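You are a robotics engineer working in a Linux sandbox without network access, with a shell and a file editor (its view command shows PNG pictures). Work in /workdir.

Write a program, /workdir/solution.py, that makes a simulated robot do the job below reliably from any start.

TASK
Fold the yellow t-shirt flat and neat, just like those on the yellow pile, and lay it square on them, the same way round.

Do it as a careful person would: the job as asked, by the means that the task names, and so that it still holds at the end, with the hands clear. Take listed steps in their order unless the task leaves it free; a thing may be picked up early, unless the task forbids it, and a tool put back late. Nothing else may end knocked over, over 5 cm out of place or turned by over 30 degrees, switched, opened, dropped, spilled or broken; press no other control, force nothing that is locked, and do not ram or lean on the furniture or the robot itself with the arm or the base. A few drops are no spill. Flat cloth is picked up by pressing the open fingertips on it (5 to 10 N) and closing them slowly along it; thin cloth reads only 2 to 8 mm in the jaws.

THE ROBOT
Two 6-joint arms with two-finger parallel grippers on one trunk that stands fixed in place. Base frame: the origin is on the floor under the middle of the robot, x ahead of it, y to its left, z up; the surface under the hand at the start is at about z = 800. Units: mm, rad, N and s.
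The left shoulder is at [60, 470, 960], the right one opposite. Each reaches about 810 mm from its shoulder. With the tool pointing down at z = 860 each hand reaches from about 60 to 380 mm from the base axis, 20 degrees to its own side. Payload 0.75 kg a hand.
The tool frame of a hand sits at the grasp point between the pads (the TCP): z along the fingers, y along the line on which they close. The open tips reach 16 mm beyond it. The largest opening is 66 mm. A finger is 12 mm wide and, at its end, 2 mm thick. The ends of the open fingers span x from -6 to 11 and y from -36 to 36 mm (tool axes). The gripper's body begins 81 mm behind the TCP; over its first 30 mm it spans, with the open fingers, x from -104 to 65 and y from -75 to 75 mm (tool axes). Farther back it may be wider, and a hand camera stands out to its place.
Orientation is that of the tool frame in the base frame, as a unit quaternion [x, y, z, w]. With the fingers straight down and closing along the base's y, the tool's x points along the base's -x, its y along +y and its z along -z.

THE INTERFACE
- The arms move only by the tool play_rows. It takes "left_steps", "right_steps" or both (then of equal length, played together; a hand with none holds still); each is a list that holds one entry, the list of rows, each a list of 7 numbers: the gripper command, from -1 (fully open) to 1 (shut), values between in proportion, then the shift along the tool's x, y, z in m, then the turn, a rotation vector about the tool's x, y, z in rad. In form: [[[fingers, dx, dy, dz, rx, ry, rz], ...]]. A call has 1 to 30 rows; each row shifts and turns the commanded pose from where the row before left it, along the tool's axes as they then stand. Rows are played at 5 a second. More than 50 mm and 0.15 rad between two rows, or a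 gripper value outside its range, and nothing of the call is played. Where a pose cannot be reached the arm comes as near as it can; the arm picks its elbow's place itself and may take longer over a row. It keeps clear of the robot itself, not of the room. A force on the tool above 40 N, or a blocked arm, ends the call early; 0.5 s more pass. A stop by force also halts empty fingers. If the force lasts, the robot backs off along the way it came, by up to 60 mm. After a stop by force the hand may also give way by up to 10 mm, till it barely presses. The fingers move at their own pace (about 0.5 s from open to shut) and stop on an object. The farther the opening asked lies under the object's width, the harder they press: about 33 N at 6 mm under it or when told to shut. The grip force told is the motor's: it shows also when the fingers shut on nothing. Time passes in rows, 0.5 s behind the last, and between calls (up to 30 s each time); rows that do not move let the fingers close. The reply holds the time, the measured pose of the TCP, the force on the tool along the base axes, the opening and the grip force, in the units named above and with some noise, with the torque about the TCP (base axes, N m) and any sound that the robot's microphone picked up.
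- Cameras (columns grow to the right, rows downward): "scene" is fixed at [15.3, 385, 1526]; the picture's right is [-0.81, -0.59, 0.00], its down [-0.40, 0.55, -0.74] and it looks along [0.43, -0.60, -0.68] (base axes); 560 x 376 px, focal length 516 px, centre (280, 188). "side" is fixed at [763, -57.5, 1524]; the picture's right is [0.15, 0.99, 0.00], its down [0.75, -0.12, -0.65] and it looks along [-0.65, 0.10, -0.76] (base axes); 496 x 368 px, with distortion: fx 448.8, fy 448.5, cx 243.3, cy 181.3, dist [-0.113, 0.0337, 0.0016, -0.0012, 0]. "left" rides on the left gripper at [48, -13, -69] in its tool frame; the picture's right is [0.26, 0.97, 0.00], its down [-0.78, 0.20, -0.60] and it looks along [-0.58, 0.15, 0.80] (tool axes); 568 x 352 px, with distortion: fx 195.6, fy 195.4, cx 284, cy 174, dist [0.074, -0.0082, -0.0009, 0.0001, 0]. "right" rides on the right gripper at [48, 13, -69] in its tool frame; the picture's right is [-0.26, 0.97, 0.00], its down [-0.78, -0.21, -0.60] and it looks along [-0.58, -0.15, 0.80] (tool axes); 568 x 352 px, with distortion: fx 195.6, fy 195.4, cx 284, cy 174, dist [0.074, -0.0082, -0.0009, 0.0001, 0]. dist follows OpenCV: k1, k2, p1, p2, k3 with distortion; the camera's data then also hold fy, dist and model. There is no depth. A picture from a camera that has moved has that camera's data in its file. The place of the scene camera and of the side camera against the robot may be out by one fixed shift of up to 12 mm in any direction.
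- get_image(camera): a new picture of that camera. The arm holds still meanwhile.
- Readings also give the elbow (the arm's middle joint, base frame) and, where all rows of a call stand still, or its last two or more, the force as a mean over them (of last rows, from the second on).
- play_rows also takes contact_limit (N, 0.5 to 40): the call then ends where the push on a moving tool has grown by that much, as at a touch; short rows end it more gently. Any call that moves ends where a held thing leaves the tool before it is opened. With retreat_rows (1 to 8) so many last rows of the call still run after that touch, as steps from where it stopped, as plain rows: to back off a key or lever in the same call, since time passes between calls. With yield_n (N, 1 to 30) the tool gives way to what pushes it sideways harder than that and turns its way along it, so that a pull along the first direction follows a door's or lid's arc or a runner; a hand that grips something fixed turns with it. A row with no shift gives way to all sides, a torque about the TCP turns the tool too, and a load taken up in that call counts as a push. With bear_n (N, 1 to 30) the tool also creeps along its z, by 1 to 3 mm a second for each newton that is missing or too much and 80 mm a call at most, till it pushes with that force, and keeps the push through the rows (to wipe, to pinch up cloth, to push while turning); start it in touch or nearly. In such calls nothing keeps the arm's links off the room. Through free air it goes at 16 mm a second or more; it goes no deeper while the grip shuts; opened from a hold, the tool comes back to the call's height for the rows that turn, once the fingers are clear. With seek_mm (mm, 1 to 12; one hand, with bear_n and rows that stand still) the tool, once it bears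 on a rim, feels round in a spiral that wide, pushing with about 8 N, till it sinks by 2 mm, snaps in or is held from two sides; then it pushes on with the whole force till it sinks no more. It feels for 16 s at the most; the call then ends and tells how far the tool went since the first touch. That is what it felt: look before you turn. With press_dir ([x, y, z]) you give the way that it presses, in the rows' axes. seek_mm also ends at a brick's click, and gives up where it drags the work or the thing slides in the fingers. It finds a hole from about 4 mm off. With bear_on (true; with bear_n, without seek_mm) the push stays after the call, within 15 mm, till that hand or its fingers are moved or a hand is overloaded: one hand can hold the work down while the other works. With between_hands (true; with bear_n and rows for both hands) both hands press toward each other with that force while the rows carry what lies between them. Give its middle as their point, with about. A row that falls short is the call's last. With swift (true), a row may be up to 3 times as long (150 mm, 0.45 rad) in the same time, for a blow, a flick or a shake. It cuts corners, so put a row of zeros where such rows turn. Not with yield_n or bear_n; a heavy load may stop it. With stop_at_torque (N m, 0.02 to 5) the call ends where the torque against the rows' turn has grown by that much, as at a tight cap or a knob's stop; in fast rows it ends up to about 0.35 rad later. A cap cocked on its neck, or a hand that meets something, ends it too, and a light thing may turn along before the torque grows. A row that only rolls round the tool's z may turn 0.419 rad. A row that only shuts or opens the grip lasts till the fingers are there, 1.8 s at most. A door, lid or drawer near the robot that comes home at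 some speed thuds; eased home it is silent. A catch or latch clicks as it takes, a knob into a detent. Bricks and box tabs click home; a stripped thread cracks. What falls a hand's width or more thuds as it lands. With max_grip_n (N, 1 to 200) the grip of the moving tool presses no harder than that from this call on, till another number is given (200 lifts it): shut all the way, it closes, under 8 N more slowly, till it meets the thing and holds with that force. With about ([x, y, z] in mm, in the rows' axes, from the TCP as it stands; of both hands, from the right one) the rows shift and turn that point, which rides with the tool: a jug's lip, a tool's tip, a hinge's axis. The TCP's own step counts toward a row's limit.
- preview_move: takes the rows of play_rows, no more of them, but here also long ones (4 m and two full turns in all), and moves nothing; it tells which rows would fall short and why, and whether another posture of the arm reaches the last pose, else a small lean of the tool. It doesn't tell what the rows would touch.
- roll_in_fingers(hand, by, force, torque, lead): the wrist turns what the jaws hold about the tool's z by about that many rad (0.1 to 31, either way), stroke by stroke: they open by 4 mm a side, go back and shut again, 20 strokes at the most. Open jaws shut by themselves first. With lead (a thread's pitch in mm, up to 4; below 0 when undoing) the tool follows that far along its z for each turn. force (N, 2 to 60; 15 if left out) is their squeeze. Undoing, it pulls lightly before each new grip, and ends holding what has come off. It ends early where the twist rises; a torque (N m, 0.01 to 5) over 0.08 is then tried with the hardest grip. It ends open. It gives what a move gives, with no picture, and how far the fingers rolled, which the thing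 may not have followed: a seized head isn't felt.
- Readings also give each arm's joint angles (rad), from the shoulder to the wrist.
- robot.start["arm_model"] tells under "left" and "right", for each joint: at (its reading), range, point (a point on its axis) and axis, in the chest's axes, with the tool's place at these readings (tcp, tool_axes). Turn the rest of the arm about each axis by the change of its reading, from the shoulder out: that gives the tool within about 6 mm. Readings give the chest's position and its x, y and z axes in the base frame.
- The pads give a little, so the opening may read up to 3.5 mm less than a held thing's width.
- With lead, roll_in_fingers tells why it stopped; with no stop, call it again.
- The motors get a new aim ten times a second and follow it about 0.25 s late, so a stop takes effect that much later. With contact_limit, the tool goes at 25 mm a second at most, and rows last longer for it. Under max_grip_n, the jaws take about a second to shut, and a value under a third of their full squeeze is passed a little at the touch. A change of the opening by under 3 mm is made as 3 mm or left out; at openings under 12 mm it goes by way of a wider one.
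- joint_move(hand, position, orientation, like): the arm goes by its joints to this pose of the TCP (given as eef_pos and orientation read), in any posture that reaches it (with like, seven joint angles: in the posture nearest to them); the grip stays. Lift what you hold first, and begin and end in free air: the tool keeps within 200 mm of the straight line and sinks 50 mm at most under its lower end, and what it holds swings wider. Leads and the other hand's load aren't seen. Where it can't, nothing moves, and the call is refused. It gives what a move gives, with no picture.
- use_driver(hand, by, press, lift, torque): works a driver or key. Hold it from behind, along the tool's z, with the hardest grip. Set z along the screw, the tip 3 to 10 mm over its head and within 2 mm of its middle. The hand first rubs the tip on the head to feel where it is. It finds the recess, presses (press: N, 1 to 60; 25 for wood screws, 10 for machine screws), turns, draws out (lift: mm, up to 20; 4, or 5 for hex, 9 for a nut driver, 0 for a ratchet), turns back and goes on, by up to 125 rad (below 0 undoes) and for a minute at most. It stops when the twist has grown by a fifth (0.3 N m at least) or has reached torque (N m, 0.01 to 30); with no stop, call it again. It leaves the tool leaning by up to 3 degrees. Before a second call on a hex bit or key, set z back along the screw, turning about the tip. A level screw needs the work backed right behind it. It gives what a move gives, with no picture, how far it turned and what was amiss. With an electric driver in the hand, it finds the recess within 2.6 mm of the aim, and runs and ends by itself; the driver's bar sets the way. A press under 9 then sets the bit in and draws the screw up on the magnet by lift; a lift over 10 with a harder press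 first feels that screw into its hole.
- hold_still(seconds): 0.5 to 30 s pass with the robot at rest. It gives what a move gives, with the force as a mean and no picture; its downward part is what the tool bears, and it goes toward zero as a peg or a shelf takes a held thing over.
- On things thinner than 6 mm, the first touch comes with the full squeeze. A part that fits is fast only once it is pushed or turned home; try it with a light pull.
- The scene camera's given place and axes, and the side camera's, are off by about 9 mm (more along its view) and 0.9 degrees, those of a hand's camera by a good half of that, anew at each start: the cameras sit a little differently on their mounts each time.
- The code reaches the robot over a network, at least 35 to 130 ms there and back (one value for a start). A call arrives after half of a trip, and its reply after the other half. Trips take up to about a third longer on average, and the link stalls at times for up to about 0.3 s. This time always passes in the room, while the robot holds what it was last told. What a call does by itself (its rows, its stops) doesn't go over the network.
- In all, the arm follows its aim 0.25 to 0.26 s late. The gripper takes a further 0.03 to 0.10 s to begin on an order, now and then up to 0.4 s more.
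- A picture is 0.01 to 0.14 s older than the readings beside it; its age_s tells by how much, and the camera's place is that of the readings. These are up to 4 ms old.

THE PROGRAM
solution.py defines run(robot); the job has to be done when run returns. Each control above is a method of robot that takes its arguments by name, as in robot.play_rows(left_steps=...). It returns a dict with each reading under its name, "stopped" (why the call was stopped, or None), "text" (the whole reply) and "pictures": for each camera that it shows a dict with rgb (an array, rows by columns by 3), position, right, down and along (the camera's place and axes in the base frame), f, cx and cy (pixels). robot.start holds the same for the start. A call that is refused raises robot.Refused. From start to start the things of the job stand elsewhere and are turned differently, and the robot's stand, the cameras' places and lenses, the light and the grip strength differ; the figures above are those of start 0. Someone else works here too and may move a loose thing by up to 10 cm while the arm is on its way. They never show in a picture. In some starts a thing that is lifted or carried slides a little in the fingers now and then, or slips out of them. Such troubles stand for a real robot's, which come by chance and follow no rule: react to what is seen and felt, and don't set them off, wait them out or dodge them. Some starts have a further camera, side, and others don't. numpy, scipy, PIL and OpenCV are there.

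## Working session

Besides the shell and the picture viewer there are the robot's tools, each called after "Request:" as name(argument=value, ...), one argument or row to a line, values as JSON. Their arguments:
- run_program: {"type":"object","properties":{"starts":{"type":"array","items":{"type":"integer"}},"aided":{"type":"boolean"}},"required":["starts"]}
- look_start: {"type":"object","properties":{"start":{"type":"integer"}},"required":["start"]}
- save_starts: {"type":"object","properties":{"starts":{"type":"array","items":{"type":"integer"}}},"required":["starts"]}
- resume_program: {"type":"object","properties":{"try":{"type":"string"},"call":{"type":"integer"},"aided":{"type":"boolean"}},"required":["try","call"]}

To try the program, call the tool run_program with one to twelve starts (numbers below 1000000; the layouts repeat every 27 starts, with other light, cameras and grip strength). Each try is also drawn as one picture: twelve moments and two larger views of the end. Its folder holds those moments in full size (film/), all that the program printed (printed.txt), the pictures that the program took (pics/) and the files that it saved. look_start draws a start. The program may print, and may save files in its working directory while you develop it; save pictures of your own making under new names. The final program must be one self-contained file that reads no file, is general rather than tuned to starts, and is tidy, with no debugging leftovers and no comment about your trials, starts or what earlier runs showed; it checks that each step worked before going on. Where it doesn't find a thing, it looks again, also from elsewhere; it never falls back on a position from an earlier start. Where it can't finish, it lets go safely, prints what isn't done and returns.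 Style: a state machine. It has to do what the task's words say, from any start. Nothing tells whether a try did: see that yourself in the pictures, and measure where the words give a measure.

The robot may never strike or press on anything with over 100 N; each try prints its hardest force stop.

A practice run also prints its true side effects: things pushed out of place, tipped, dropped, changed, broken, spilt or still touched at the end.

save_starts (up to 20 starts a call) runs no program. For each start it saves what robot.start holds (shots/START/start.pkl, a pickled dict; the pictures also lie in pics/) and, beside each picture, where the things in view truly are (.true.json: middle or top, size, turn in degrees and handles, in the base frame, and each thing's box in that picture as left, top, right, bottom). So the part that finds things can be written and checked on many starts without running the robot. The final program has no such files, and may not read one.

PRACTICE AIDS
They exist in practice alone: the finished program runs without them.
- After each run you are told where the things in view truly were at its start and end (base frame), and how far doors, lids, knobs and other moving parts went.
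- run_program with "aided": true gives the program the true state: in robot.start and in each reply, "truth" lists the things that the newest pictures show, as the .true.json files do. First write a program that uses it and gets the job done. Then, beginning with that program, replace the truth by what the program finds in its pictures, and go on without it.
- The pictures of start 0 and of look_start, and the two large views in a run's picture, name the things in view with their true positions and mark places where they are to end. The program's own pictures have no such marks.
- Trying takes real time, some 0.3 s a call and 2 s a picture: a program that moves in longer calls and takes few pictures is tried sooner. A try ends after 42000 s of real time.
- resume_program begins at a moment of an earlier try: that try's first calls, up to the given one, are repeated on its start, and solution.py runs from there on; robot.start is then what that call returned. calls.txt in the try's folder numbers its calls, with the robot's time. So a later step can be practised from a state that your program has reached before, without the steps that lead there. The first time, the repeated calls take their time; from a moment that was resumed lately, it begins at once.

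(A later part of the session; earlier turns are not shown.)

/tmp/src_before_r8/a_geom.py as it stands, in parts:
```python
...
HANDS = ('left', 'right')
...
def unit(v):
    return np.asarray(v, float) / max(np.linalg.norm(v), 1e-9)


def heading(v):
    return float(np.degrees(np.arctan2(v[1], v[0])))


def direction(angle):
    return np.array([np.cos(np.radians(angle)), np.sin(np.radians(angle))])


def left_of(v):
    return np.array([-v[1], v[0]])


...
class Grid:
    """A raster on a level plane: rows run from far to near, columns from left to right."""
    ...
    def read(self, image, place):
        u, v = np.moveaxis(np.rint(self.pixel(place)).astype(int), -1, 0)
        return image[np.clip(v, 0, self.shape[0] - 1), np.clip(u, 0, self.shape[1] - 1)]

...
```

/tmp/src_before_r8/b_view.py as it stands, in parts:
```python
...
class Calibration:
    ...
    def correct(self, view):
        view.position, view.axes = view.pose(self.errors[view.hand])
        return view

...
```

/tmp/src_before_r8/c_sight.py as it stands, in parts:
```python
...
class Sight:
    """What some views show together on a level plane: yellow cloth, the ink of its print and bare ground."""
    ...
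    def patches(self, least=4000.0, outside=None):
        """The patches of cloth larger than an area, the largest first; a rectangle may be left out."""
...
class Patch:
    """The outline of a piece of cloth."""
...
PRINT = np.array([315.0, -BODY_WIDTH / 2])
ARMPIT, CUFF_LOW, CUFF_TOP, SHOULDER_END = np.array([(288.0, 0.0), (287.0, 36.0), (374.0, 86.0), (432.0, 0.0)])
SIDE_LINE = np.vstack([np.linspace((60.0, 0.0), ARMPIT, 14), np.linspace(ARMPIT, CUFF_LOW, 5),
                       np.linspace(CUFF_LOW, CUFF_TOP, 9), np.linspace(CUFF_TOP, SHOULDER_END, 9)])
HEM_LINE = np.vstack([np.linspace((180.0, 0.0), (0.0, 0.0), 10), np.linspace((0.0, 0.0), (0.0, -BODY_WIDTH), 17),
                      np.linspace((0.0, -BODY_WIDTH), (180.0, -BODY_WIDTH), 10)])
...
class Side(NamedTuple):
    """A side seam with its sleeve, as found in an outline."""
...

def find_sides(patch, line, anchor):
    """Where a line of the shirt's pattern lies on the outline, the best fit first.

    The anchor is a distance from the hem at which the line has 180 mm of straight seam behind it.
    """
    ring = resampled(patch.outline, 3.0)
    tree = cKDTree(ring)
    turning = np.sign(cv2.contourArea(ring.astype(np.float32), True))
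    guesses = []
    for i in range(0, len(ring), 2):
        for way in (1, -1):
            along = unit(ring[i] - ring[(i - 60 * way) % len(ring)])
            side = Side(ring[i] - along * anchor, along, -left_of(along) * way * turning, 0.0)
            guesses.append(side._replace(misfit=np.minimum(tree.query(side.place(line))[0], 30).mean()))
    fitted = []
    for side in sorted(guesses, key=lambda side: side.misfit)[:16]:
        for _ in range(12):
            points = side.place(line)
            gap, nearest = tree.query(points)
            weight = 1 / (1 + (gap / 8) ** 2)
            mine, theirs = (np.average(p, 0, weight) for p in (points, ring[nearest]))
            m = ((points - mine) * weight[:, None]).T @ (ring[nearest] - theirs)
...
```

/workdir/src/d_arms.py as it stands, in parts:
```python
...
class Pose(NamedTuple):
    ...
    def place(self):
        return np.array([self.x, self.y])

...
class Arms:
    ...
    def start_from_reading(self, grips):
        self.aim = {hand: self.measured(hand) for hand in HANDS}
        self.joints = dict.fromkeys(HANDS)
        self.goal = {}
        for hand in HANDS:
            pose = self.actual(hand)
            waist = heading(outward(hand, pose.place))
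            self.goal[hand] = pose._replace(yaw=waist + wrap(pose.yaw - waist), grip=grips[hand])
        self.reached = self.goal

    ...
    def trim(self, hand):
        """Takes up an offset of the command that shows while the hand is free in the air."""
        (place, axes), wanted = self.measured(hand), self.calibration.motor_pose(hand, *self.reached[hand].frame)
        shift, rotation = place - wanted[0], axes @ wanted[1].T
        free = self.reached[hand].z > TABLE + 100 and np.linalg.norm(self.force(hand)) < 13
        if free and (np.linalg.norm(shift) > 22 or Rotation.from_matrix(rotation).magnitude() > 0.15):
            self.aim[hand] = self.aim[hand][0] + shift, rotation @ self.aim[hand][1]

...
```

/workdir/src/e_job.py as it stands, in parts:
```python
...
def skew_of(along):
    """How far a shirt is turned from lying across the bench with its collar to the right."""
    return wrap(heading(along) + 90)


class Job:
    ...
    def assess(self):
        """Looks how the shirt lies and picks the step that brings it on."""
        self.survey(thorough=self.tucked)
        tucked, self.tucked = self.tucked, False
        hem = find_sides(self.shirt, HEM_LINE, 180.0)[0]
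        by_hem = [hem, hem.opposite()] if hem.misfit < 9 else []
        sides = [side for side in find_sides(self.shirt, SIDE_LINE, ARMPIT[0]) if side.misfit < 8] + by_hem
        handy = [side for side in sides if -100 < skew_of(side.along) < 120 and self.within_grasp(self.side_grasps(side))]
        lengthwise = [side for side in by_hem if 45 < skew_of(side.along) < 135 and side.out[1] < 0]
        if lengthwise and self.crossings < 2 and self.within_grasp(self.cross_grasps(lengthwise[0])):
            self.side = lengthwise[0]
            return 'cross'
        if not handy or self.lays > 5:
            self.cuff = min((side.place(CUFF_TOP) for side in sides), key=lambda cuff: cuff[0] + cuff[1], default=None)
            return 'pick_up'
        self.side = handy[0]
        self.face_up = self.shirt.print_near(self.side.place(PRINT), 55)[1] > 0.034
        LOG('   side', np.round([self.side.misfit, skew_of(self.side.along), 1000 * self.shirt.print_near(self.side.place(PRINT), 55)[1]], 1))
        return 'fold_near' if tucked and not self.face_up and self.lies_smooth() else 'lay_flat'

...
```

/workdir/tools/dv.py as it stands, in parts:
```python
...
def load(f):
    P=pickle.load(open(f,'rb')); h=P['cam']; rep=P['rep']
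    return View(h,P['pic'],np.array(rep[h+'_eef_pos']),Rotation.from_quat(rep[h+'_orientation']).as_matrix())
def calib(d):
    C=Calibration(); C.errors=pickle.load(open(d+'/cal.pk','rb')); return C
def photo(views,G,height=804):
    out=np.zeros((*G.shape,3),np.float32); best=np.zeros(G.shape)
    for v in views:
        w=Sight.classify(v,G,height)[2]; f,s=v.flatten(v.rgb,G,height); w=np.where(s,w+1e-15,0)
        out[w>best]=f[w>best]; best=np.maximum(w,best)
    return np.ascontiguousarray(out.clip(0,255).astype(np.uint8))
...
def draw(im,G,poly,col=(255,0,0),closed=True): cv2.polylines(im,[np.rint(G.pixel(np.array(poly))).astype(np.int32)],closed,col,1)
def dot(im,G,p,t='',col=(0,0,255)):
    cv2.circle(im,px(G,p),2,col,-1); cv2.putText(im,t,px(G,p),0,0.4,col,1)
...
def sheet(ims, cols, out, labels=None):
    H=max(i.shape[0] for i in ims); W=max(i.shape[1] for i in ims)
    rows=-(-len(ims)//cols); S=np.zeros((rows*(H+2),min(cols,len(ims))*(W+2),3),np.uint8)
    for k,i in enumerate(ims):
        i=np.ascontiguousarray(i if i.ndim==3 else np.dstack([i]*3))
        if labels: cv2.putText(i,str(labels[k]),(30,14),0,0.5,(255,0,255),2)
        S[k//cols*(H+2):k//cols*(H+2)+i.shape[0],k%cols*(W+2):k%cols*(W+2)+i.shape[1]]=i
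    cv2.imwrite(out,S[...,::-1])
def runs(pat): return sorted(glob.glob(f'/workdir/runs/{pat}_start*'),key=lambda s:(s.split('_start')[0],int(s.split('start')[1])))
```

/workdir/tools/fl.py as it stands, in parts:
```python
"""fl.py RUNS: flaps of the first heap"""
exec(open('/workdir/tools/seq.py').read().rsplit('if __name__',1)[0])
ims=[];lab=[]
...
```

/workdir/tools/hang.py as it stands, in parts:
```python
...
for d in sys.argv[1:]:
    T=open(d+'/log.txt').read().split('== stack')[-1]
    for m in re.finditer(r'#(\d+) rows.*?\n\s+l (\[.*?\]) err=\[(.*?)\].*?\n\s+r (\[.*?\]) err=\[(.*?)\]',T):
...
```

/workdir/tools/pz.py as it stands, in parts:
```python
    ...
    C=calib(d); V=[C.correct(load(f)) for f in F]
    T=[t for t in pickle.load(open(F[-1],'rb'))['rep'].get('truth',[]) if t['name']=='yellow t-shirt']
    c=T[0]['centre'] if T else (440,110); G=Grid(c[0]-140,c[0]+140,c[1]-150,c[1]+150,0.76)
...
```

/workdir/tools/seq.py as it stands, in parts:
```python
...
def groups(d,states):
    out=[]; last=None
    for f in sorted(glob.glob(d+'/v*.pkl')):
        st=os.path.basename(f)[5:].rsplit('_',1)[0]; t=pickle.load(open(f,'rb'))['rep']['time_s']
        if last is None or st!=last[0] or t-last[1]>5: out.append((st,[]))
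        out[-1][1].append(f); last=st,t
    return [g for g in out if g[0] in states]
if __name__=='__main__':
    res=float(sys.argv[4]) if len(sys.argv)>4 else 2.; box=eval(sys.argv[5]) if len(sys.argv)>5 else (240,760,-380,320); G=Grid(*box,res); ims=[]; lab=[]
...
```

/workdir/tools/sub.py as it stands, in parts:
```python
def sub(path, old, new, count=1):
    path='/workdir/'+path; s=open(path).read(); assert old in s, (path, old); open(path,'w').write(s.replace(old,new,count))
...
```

View /workdir/view/a.png

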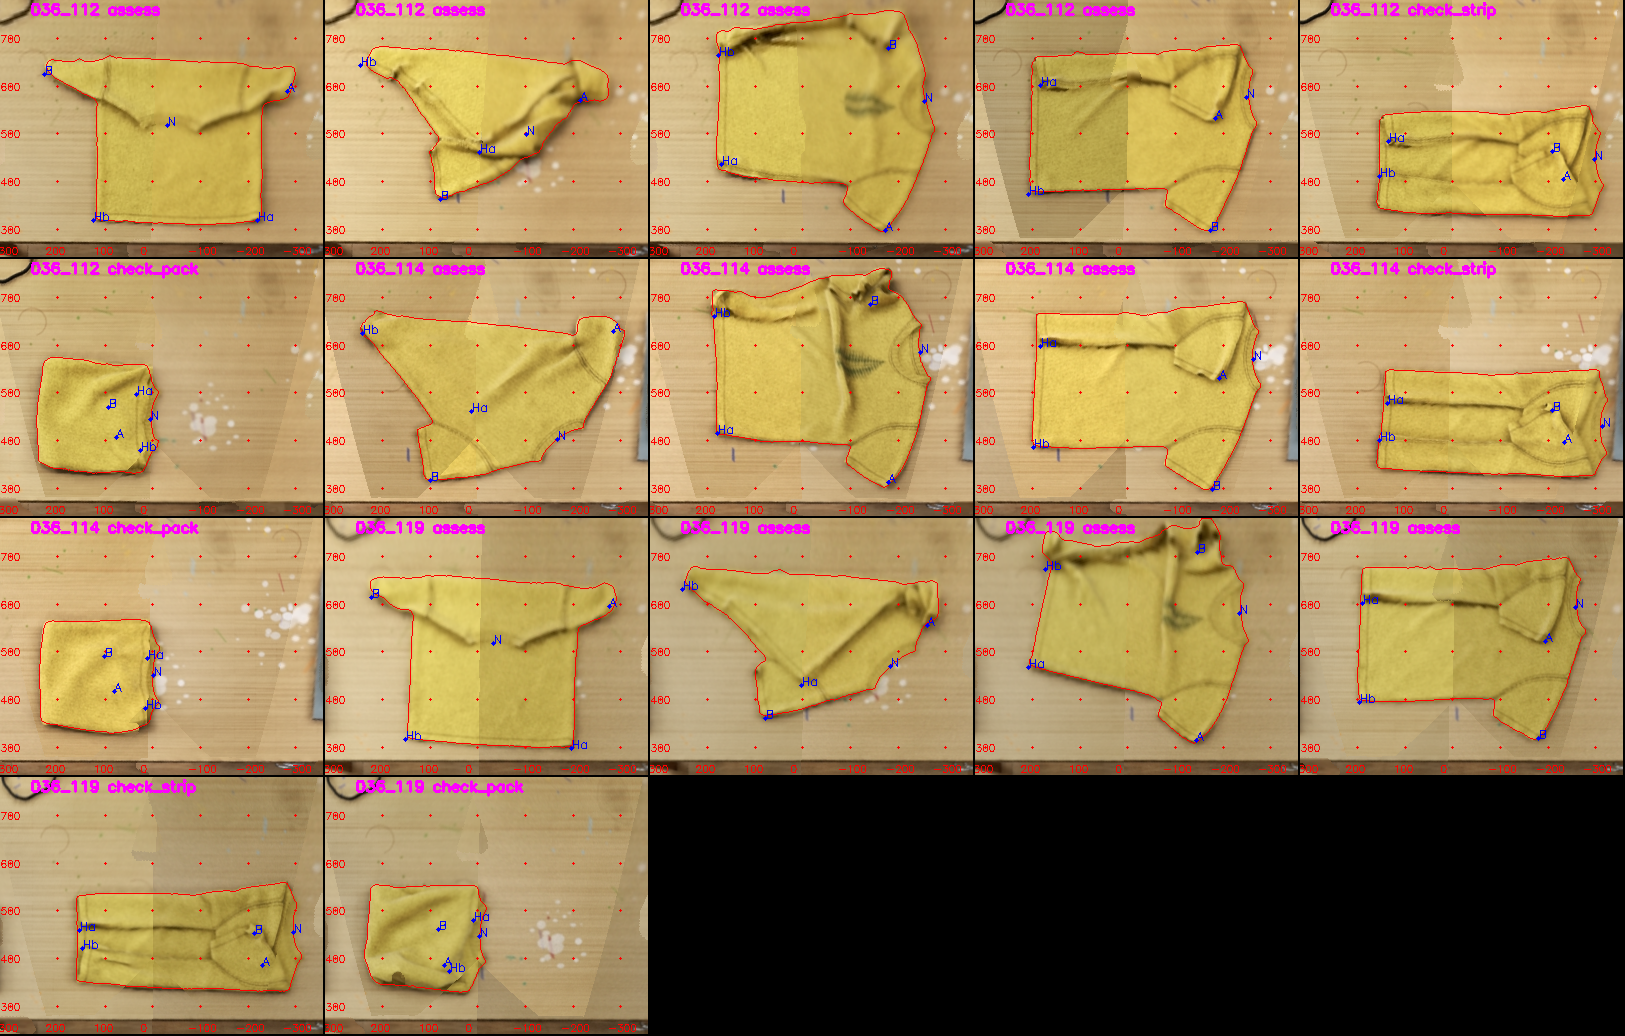

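```bash
cd /workdir; export OMP_NUM_THREADS=1; cat tools/dv.py; cat > /tmp/p.py <<'EOF'
exec(open('/workdir/tools/sub.py').read())
sub('src/d_arms.py','''        for hand in HANDS:
            self.trim(hand)
        return None
''','''        if queue[-2:] == [queue[-1]] * 2:
            for hand in HANDS:
                self.trim(hand)
        return None
''')
sub('src/d_arms.py','''shows while the hand is free in the air''','''shows while the hand rests in the air''')
sub('src/d_arms.py','''np.linalg.norm(shift) > 22 or''','''np.linalg.norm(shift) > 18 or''')
sub('src/c_sight.py','''ARMPIT, CUFF_LOW, CUFF_TOP, SHOULDER_END = np.array([(288.0, 0.0), (287.0, 36.0), (374.0, 86.0), (432.0, 0.0)])
SIDE_LINE = np.vstack([np.linspace((60.0, 0.0), ARMPIT, 14), np.linspace(ARMPIT, CUFF_LOW, 5),
                       np.linspace(CUFF_LOW, CUFF_TOP, 9), np.linspace(CUFF_TOP, SHOULDER_END, 9)])
''','''ARMPIT, CUFF_LOW, CUFF_TOP = np.array([(288.0, 0.0), (287.0, 36.0), (374.0, 86.0)])
SHOULDER_END, COLLAR_END = np.array([(432.0, 0.0), (461.0, -78.0)])
SIDE_LINE = np.vstack([np.linspace((60.0, 0.0), ARMPIT, 14), np.linspace(ARMPIT, CUFF_LOW, 5),
                       np.linspace(CUFF_LOW, CUFF_TOP, 9), np.linspace(CUFF_TOP, SHOULDER_END, 9)])
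SLEEVE_LINE = np.vstack([np.linspace(CUFF_LOW, CUFF_TOP, 11), np.linspace(CUFF_TOP, SHOULDER_END, 9), np.linspace(SHOULDER_END, COLLAR_END, 6)])
''')
sub('src/c_sight.py','''def find_sides(patch, line, anchor):
    """Where a line of the shirt's pattern lies on the outline, the best fit first.

    The anchor is a distance from the hem at which the line has 180 mm of straight seam behind it.
    """
''','''def find_sides(patch, line, anchor, slant=0.0):
    """Where a line of the shirt's pattern lies on the outline, the best fit first.

    The anchor is a point of the line with 180 mm of straight edge behind it, which runs at a slant to the seam.
    """
''')
sub('src/c_sight.py','''            along = unit(ring[i] - ring[(i - 60 * way) % len(ring)])
            side = Side(ring[i] - along * anchor, along, -left_of(along) * way * turning, 0.0)
''','''            along = direction(heading(ring[i] - ring[(i - 60 * way) % len(ring)]) + slant * way * turning)
            out = -left_of(along) * way * turning
            side = Side(ring[i] - anchor @ np.array([along, out]), along, out, 0.0)
''')
sub('src/e_job.py','find_sides(self.shirt, HEM_LINE, 180.0)','find_sides(self.shirt, HEM_LINE, (180.0, 0.0))')
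sub('src/e_job.py','find_sides(self.shirt, SIDE_LINE, ARMPIT[0])','find_sides(self.shirt, SIDE_LINE, ARMPIT)')
EOF
python3 /tmp/p.py
cat > tools/kc.py <<'EOF'
"""kc.py: cache outlines + truth + photo of all assess surveys"""
exec(open('/workdir/tools/seq.py').read().split("if __name__=='__main__'")[0])
out=[]
for R in sys.argv[1].split(','):
  for d in runs(R):
    C=calib(d); G=Grid(230,810,-420,380,2.)
    states=[l.split()[1:6:2] for l in open(d+'/log.txt') if l.startswith('==')]
    for st,F in groups(d,['assess']):
        V=[C.correct(load(f)) for f in F]; P=Sight(V,G).patches()
        if not P: continue
        rep=[pickle.load(open(f,'rb'))['rep'] for f in F]
        T=[t for r in rep for t in r.get('truth',[]) if t['name']=='yellow t-shirt']
        prev=[s[0] for s in states if float(s[2])<=rep[0]['time_s']][-2]
        out.append(dict(name=d.split('/')[-1].replace('start',''),t=rep[0]['time_s'],prev=prev,outline=P[0].outline,truth=T[-1] if T else None,im=photo(V,G)))
pickle.dump(out,open('/tmp/kc.pk','wb')); print(len(out))
EOF
time python3 tools/kc.py 021,022,027,036
```

```text
import pickle,glob,sys,time,os,json
for _f in sorted(glob.glob('/workdir/src/[a-y]_*.py')): exec(open(_f).read())
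cv2.setNumThreads(1)
np.set_printoptions(precision=1,suppress=True,linewidth=200)
def load(f):
    P=pickle.load(open(f,'rb')); h=P['cam']; rep=P['rep']
    return View(h,P['pic'],np.array(rep[h+'_eef_pos']),Rotation.from_quat(rep[h+'_orientation']).as_matrix())
def calib(d):
    C=Calibration(); C.errors=pickle.load(open(d+'/cal.pk','rb')); return C
def photo(views,G,height=804):
    out=np.zeros((*G.shape,3),np.float32); best=np.zeros(G.shape)
    for v in views:
        w=Sight.classify(v,G,height)[2]; f,s=v.flatten(v.rgb,G,height); w=np.where(s,w+1e-15,0)
        out[w>best]=f[w>best]; best=np.maximum(w,best)
    return np.ascontiguousarray(out.clip(0,255).astype(np.uint8))
def px(G,p): return tuple(int(round(a)) for a in G.pixel(p))
def draw(im,G,poly,col=(255,0,0),closed=True): cv2.polylines(im,[np.rint(G.pixel(np.array(poly))).astype(np.int32)],closed,col,1)
def dot(im,G,p,t='',col=(0,0,255)):
    cv2.circle(im,px(G,p),2,col,-1); cv2.putText(im,t,px(G,p),0,0.4,col,1)
def ticks(im,G):
    lo=G.place(np.array(G.shape[::-1])); hi=G.origin
    for x in range(int(np.ceil(lo[0]/100))*100,int(hi[0]),100):
        cv2.putText(im,str(x),(0,px(G,[x,0])[1]+4),0,0.33,(255,0,0),1)
        for y in range(int(np.ceil(lo[1]/100))*100,int(hi[1]),100): cv2.circle(im,px(G,[x,y]),1,(255,0,0),-1)
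    for y in range(int(np.ceil(lo[1]/100))*100,int(hi[1]),100): cv2.putText(im,str(y),(px(G,[0,y])[0]-12,im.shape[0]-3),0,0.33,(255,0,0),1)
def sheet(ims, cols, out, labels=None):
    H=max(i.shape[0] for i in ims); W=max(i.shape[1] for i in ims)
    rows=-(-len(ims)//cols); S=np.zeros((rows*(H+2),min(cols,len(ims))*(W+2),3),np.uint8)
    for k,i in enumerate(ims):
        i=np.ascontiguousarray(i if i.ndim==3 else np.dstack([i]*3))
        if labels: cv2.putText(i,str(labels[k]),(30,14),0,0.5,(255,0,255),2)
        S[k//cols*(H+2):k//cols*(H+2)+i.shape[0],k%cols*(W+2):k%cols*(W+2)+i.shape[1]]=i
    cv2.imwrite(out,S[...,::-1])
def runs(pat): return sorted(glob.glob(f'/workdir/runs/{pat}_start*'),key=lambda s:(s.split('_start')[0],int(s.split('start')[1])))
164
real	0m54.381s
user	0m45.318s
sys	0m7.857s
```

```bash
cd /workdir; export OMP_NUM_THREADS=1; cat > tools/ke.py <<'EOF'
exec(open('/workdir/tools/dv.py').read())
D=pickle.load(open('/tmp/kc.pk','rb')); G=Grid(230,810,-420,380,2.); S=Sight([],G); S.seen[:]=True
ims=[];lab=[]
for d in D:
    if d['prev']!='spread': continue
    P=Patch(S,d['outline']); hem=find_sides(P,HEM_LINE,(180.,0.))[0]; side=find_sides(P,SIDE_LINE,ARMPIT)[0]; sl=find_sides(P,SLEEVE_LINE,COLLAR_END,-62.)
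    if hem.misfit<9: continue
    cu=np.array(d['truth']['own_corners'])[2:,:2] if d['truth'] else np.zeros((1,2))
    err=lambda s: int(np.linalg.norm(cu-s.place(CUFF_TOP),axis=1).min())
    print(d['name'],d['t'],f'side {side.misfit:.1f} e{err(side)} skew {skew_of(side.along):.0f} |',' | '.join(f'{s.misfit:.1f} e{err(s)} sk{skew_of(s.along):.0f} x{s.place(CUFF_TOP)[0]:.0f} h{left_of(s.out)@s.along:.0f}' for s in sl[:3]))
    if side.misfit>=7.5:
        im=d['im'].copy(); draw(im,G,sl[0].place(SLEEVE_LINE),(255,0,0),False)
        if d['truth']:
            for p,n in zip(d['truth']['own_corners']+[d['truth']['neck']],['Hb','Ha','A','B','N']): dot(im,G,p,n)
        ims.append(cv2.resize(im[40:-10,30:-30],None,fx=.85,fy=.85,interpolation=cv2.INTER_AREA)); lab.append(f"{d['name']} {d['t']:.0f} {sl[0].misfit:.1f}")
sheet(ims,6,'/workdir/view/a.png',lab)
EOF
python3 tools/ke.py
```

```text
021_40 58.1 side 2.9 e8 skew -50 | 2.6 e10 sk-50 x325 h1 | 6.1 e25 sk-49 x637 h-1 | 7.7 e342 sk-107 x629 h1
021_45 257.4 side 28.3 e189 skew 175 | 6.5 e289 sk-165 x469 h-1 | 6.7 e38 sk100 x652 h1 | 7.7 e30 sk-99 x592 h-1
021_51 251.4 side 4.0 e7 skew -127 | 2.1 e11 sk-126 x308 h-1 | 5.9 e4 sk-129 x630 h1 | 7.2 e325 sk-71 x607 h-1
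022_54 106.5 side 11.7 e295 skew -165 | 5.0 e266 sk-23 x411 h1 | 8.1 e33 sk-105 x626 h1 | 11.1 e57 sk61 x674 h-1
022_54 171.0 side 22.5 e240 skew -12 | 4.4 e10 sk-117 x447 h-1 | 5.8 e63 sk58 x666 h-1 | 10.4 e201 sk117 x631 h1
022_57 199.6 side 3.2 e9 skew -49 | 3.2 e11 sk-52 x347 h1 | 4.0 e5 sk-40 x689 h-1 | 5.2 e365 sk-113 x675 h1
022_75 58.8 side 2.0 e13 skew -43 | 2.1 e16 sk-44 x322 h1 | 6.8 e371 sk-103 x624 h1
027_82 83.3 side 12.0 e16 skew -62 | 2.6 e13 sk-58 x405 h1 | 9.3 e295 sk54 x687 h-1 | 10.6 e63 sk-69 x604 h-1
027_86 79.7 side 7.5 e18 skew -28 | 5.8 e7 sk-33 x412 h1 | 8.3 e80 sk115 x651 h1 | 12.9 e278 sk61 x660 h-1
027_91 83.8 side 7.5 e15 skew -59 | 2.7 e12 sk-55 x390 h1 | 9.9 e295 sk63 x676 h-1 | 10.0 e5 sk-66 x603 h-1
027_94 132.1 side 9.9 e17 skew -41 | 2.2 e15 sk-49 x399 h1 | 3.8 e82 sk112 x637 h1 | 9.6 e259 sk66 x647 h-1
027_99 82.4 side 9.6 e13 skew -60 | 3.0 e10 sk-56 x429 h1 | 8.5 e280 sk60 x702 h-1 | 8.9 e50 sk-74 x633 h-1
027_99 138.6 side 2.1 e12 skew -57 | 1.4 e12 sk-57 x332 h1 | 4.9 e9 sk-55 x631 h-1 | 10.3 e340 sk-116 x648 h1
027_101 62.7 side 2.1 e14 skew -40 | 2.1 e16 sk-41 x305 h1 | 7.6 e358 sk-101 x593 h1
036_114 61.4 side 2.5 e14 skew -53 | 2.0 e13 sk-53 x317 h1 | 4.9 e28 sk-52 x631 h-1 | 12.6 e357 sk-111 x641 h1
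036_122 87.3 side 4.7 e2 skew -48 | 2.8 e2 sk-49 x376 h1 | 7.9 e39 sk-74 x593 h-1 | 14.5 e333 sk56 x680 h-1
036_122 247.3 side 4.5 e30 skew 32 | 2.6 e164 sk-34 x365 h1 | 5.4 e129 sk119 x631 h1 | 6.0 e26 sk-114 x487 h-1
036_127 139.2 side 24.9 e243 skew -177 | 6.3 e193 sk57 x698 h-1 | 10.4 e55 sk111 x659 h1
036_127 195.1 side 14.0 e158 skew -173 | 4.6 e90 sk119 x662 h1 | 6.9 e147 sk-165 x458 h-1 | 8.1 e15 sk-107 x586 h-1
036_127 261.3 side 15.8 e23 skew -136 | 3.2 e4 sk-124 x411 h-1 | 7.3 e278 sk123 x679 h1 | 8.2 e24 sk-117 x652 h1
036_133 84.3 side 4.8 e11 skew -46 | 4.1 e2 sk-36 x365 h1 | 8.6 e86 sk110 x631 h1
```

View /workdir/view/a.png

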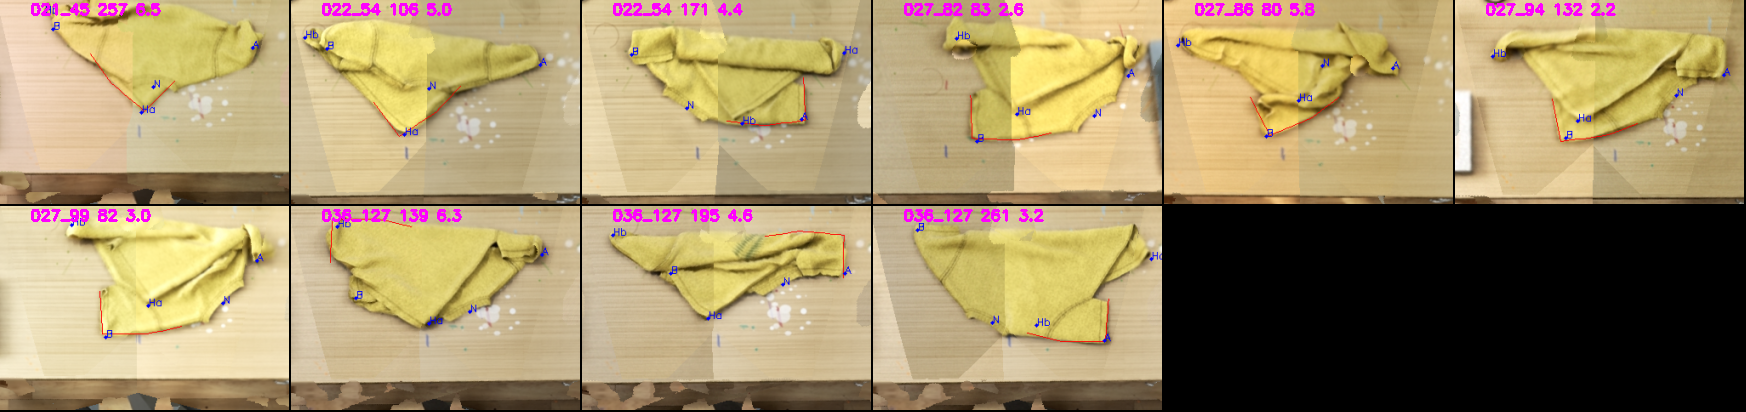

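```bash
cd /workdir; export OMP_NUM_THREADS=1; sed -i "s/if float(s\[2\])<=rep\[0\]\['time_s'\]\]\[-2\]/if float(s[2])<rep[0]['time_s']-0.5][-2]/" tools/kc.py; python3 tools/kc.py 021,022,027,036; python3 tools/ke.py
```

```text
164
021_32 57.4 side 2.6 e11 skew -59 | 2.0 e9 sk-57 x325 h1 | 4.8 e26 sk-54 x620 h-1 | 5.5 e345 sk-118 x653 h1
021_39 55.6 side 12.4 e4 skew -48 | 3.1 e13 sk-52 x435 h1 | 4.9 e14 sk117 x697 h1 | 11.0 e46 sk-69 x638 h-1
021_40 58.1 side 2.9 e8 skew -50 | 2.6 e10 sk-50 x325 h1 | 6.1 e25 sk-49 x637 h-1 | 7.7 e342 sk-107 x629 h1
021_45 220.9 side 7.8 e10 skew -130 | 1.9 e13 sk-129 x384 h-1 | 8.1 e19 sk-123 x658 h1 | 9.9 e324 sk113 x672 h1
021_45 257.4 side 28.3 e189 skew 175 | 6.5 e289 sk-165 x469 h-1 | 6.7 e38 sk100 x652 h1 | 7.7 e30 sk-99 x592 h-1
021_48 57.4 side 3.6 e6 skew -44 | 2.0 e12 sk-49 x308 h1 | 9.5 e352 sk-100 x598 h1
021_48 195.2 side 20.2 e392 skew -15 | 3.6 e141 sk-7 x404 h1 | 4.6 e188 sk-147 x674 h1 | 4.7 e3 sk156 x486 h-1
021_48 238.1 side 9.6 e3 skew -35 | 1.6 e11 sk-46 x385 h1 | 4.9 e118 sk120 x661 h1 | 9.3 e319 sk59 x655 h-1
021_48 280.1 side 6.2 e16 skew -60 | 2.0 e13 sk-57 x336 h1 | 4.3 e5 sk-55 x622 h-1 | 8.9 e347 sk57 x663 h-1
021_51 251.4 side 4.0 e7 skew -127 | 2.1 e11 sk-126 x308 h-1 | 5.9 e4 sk-129 x630 h1 | 7.2 e325 sk-71 x607 h-1
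022_50 128.6 side 5.7 e27 skew 38 | 2.5 e242 sk-177 x328 h-1 | 6.7 e15 sk-109 x491 h-1 | 7.4 e106 sk109 x611 h1
022_54 106.5 side 11.7 e295 skew -165 | 5.0 e266 sk-23 x411 h1 | 8.1 e33 sk-105 x626 h1 | 11.1 e57 sk61 x674 h-1
022_54 171.0 side 22.5 e240 skew -12 | 4.4 e10 sk-117 x447 h-1 | 5.8 e63 sk58 x666 h-1 | 10.4 e201 sk117 x631 h1
022_57 139.0 side 14.3 e117 skew -6 | 3.8 e14 sk-41 x454 h1 | 8.7 e10 sk-63 x700 h-1 | 11.2 e268 sk-104 x665 h1
022_57 199.6 side 3.2 e9 skew -49 | 3.2 e11 sk-52 x347 h1 | 4.0 e5 sk-40 x689 h-1 | 5.2 e365 sk-113 x675 h1
022_66 61.3 side 9.5 e313 skew -16 | 1.8 e10 sk-154 x372 h-1 | 5.8 e117 sk-133 x689 h1 | 7.4 e304 sk1 x719 h-1
022_66 117.8 side 2.2 e9 skew -132 | 1.9 e9 sk-133 x336 h-1 | 5.0 e11 sk-160 x714 h1 | 5.0 e347 sk-72 x642 h-1
022_66 231.4 side 15.5 e120 skew 33 | 4.6 e310 sk-33 x436 h1 | 5.1 e59 sk112 x668 h1 | 5.8 e87 sk-103 x594 h-1
022_72 131.9 side 22.6 e123 skew -15 | 5.9 e224 sk54 x716 h-1 | 8.1 e80 sk180 x454 h-1 | 8.6 e70 sk115 x666 h1
022_72 191.3 side 4.3 e1 skew -153 | 1.8 e11 sk-146 x399 h-1 | 8.5 e48 sk56 x716 h-1 | 12.6 e375 sk109 x663 h1
022_75 58.8 side 2.0 e13 skew -43 | 2.1 e16 sk-44 x322 h1 | 6.8 e371 sk-103 x624 h1
027_82 83.3 side 12.0 e16 skew -62 | 2.6 e13 sk-58 x405 h1 | 9.3 e295 sk54 x687 h-1 | 10.6 e63 sk-69 x604 h-1
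027_82 139.7 side 3.3 e14 skew -50 | 1.7 e16 sk-52 x310 h1 | 6.0 e48 sk113 x622 h1
027_84 80.9 side 9.2 e5 skew -44 | 2.8 e5 sk-49 x441 h1 | 9.1 e66 sk109 x687 h1 | 13.1 e290 sk60 x725 h-1
027_84 133.8 side 5.1 e17 skew -47 | 2.2 e10 sk-43 x396 h1 | 10.4 e345 sk-109 x696 h1
027_86 79.7 side 7.5 e18 skew -28 | 5.8 e7 sk-33 x412 h1 | 8.3 e80 sk115 x651 h1 | 12.9 e278 sk61 x660 h-1
027_89 82.5 side 8.9 e14 skew -59 | 7.6 e11 sk-34 x382 h1 | 9.6 e288 sk56 x667 h-1 | 12.6 e77 sk117 x643 h1
027_89 146.8 side 5.2 e12 skew -62 | 2.4 e8 sk-59 x333 h1 | 9.1 e327 sk56 x651 h-1 | 9.7 e36 sk-63 x568 h-1
027_91 83.8 side 7.5 e15 skew -59 | 2.7 e12 sk-55 x390 h1 | 9.9 e295 sk63 x676 h-1 | 10.0 e5 sk-66 x603 h-1
027_94 80.3 side 8.6 e8 skew -55 | 2.6 e8 sk-54 x385 h1 | 6.9 e303 sk55 x673 h-1 | 8.8 e37 sk-71 x598 h-1
027_94 132.1 side 9.9 e17 skew -41 | 2.2 e15 sk-49 x399 h1 | 3.8 e82 sk112 x637 h1 | 9.6 e259 sk66 x647 h-1
027_94 186.4 side 9.5 e12 skew -49 | 1.8 e15 sk-57 x400 h1 | 6.4 e73 sk115 x619 h1 | 10.2 e294 sk56 x672 h-1
027_99 82.4 side 9.6 e13 skew -60 | 3.0 e10 sk-56 x429 h1 | 8.5 e280 sk60 x702 h-1 | 8.9 e50 sk-74 x633 h-1
027_99 138.6 side 2.1 e12 skew -57 | 1.4 e12 sk-57 x332 h1 | 4.9 e9 sk-55 x631 h-1 | 10.3 e340 sk-116 x648 h1
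027_101 62.7 side 2.1 e14 skew -40 | 2.1 e16 sk-41 x305 h1 | 7.6 e358 sk-101 x593 h1
036_110 78.7 side 5.3 e11 skew -48 | 2.8 e16 sk-50 x362 h1 | 4.5 e80 sk111 x630 h1
036_110 246.0 side 5.9 e9 skew -51 | 2.7 e15 sk-55 x337 h1 | 7.4 e23 sk-59 x598 h-1
036_112 83.2 side 6.2 e8 skew -48 | 4.6 e7 sk-38 x366 h1 | 10.0 e87 sk112 x635 h1 | 11.4 e326 sk57 x678 h-1
036_114 61.4 side 2.5 e14 skew -53 | 2.0 e13 sk-53 x317 h1 | 4.9 e28 sk-52 x631 h-1 | 12.6 e357 sk-111 x641 h1
036_115 58.7 side 19.9 e11 skew -52 | 2.5 e12 sk-64 x407 h1 | 8.4 e24 sk-62 x625 h-1
036_115 120.5 side 23.5 e149 skew -8 | 6.2 e95 sk120 x645 h1 | 9.4 e333 sk60 x649 h-1 | 9.6 e16 sk-36 x380 h1
036_115 174.2 side 15.2 e65 skew -10 | 3.5 e6 sk-42 x352 h1 | 9.3 e39 sk-61 x620 h-1 | 10.1 e327 sk-116 x613 h1
036_115 227.3 side 21.0 e134 skew -8 | 4.2 e89 sk118 x638 h1 | 11.2 e314 sk59 x650 h-1 | 14.3 e57 sk-53 x384 h1
036_115 281.2 side 25.3 e355 skew -172 | 4.6 e10 sk15 x457 h1 | 5.7 e170 sk116 x634 h1 | 8.9 e306 sk64 x636 h-1
036_119 81.8 side 4.4 e4 skew -45 | 3.0 e10 sk-48 x367 h1 | 7.7 e90 sk118 x643 h1
036_122 87.3 side 4.7 e2 skew -48 | 2.8 e2 sk-49 x376 h1 | 7.9 e39 sk-74 x593 h-1 | 14.5 e333 sk56 x680 h-1
036_122 247.3 side 4.5 e30 skew 32 | 2.6 e164 sk-34 x365 h1 | 5.4 e129 sk119 x631 h1 | 6.0 e26 sk-114 x487 h-1
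036_127 79.8 side 9.5 e20 skew -46 | 4.5 e12 sk-34 x406 h1 | 8.7 e80 sk120 x673 h1 | 9.2 e272 sk61 x677 h-1
036_127 139.2 side 24.9 e243 skew -177 | 6.3 e193 sk57 x698 h-1 | 10.4 e55 sk111 x659 h1
036_127 195.1 side 14.0 e158 skew -173 | 4.6 e90 sk119 x662 h1 | 6.9 e147 sk-165 x458 h-1 | 8.1 e15 sk-107 x586 h-1
036_127 261.3 side 15.8 e23 skew -136 | 3.2 e4 sk-124 x411 h-1 | 7.3 e278 sk123 x679 h1 | 8.2 e24 sk-117 x652 h1
036_133 84.3 side 4.8 e11 skew -46 | 4.1 e2 sk-36 x365 h1 | 8.6 e86 sk110 x631 h1
```

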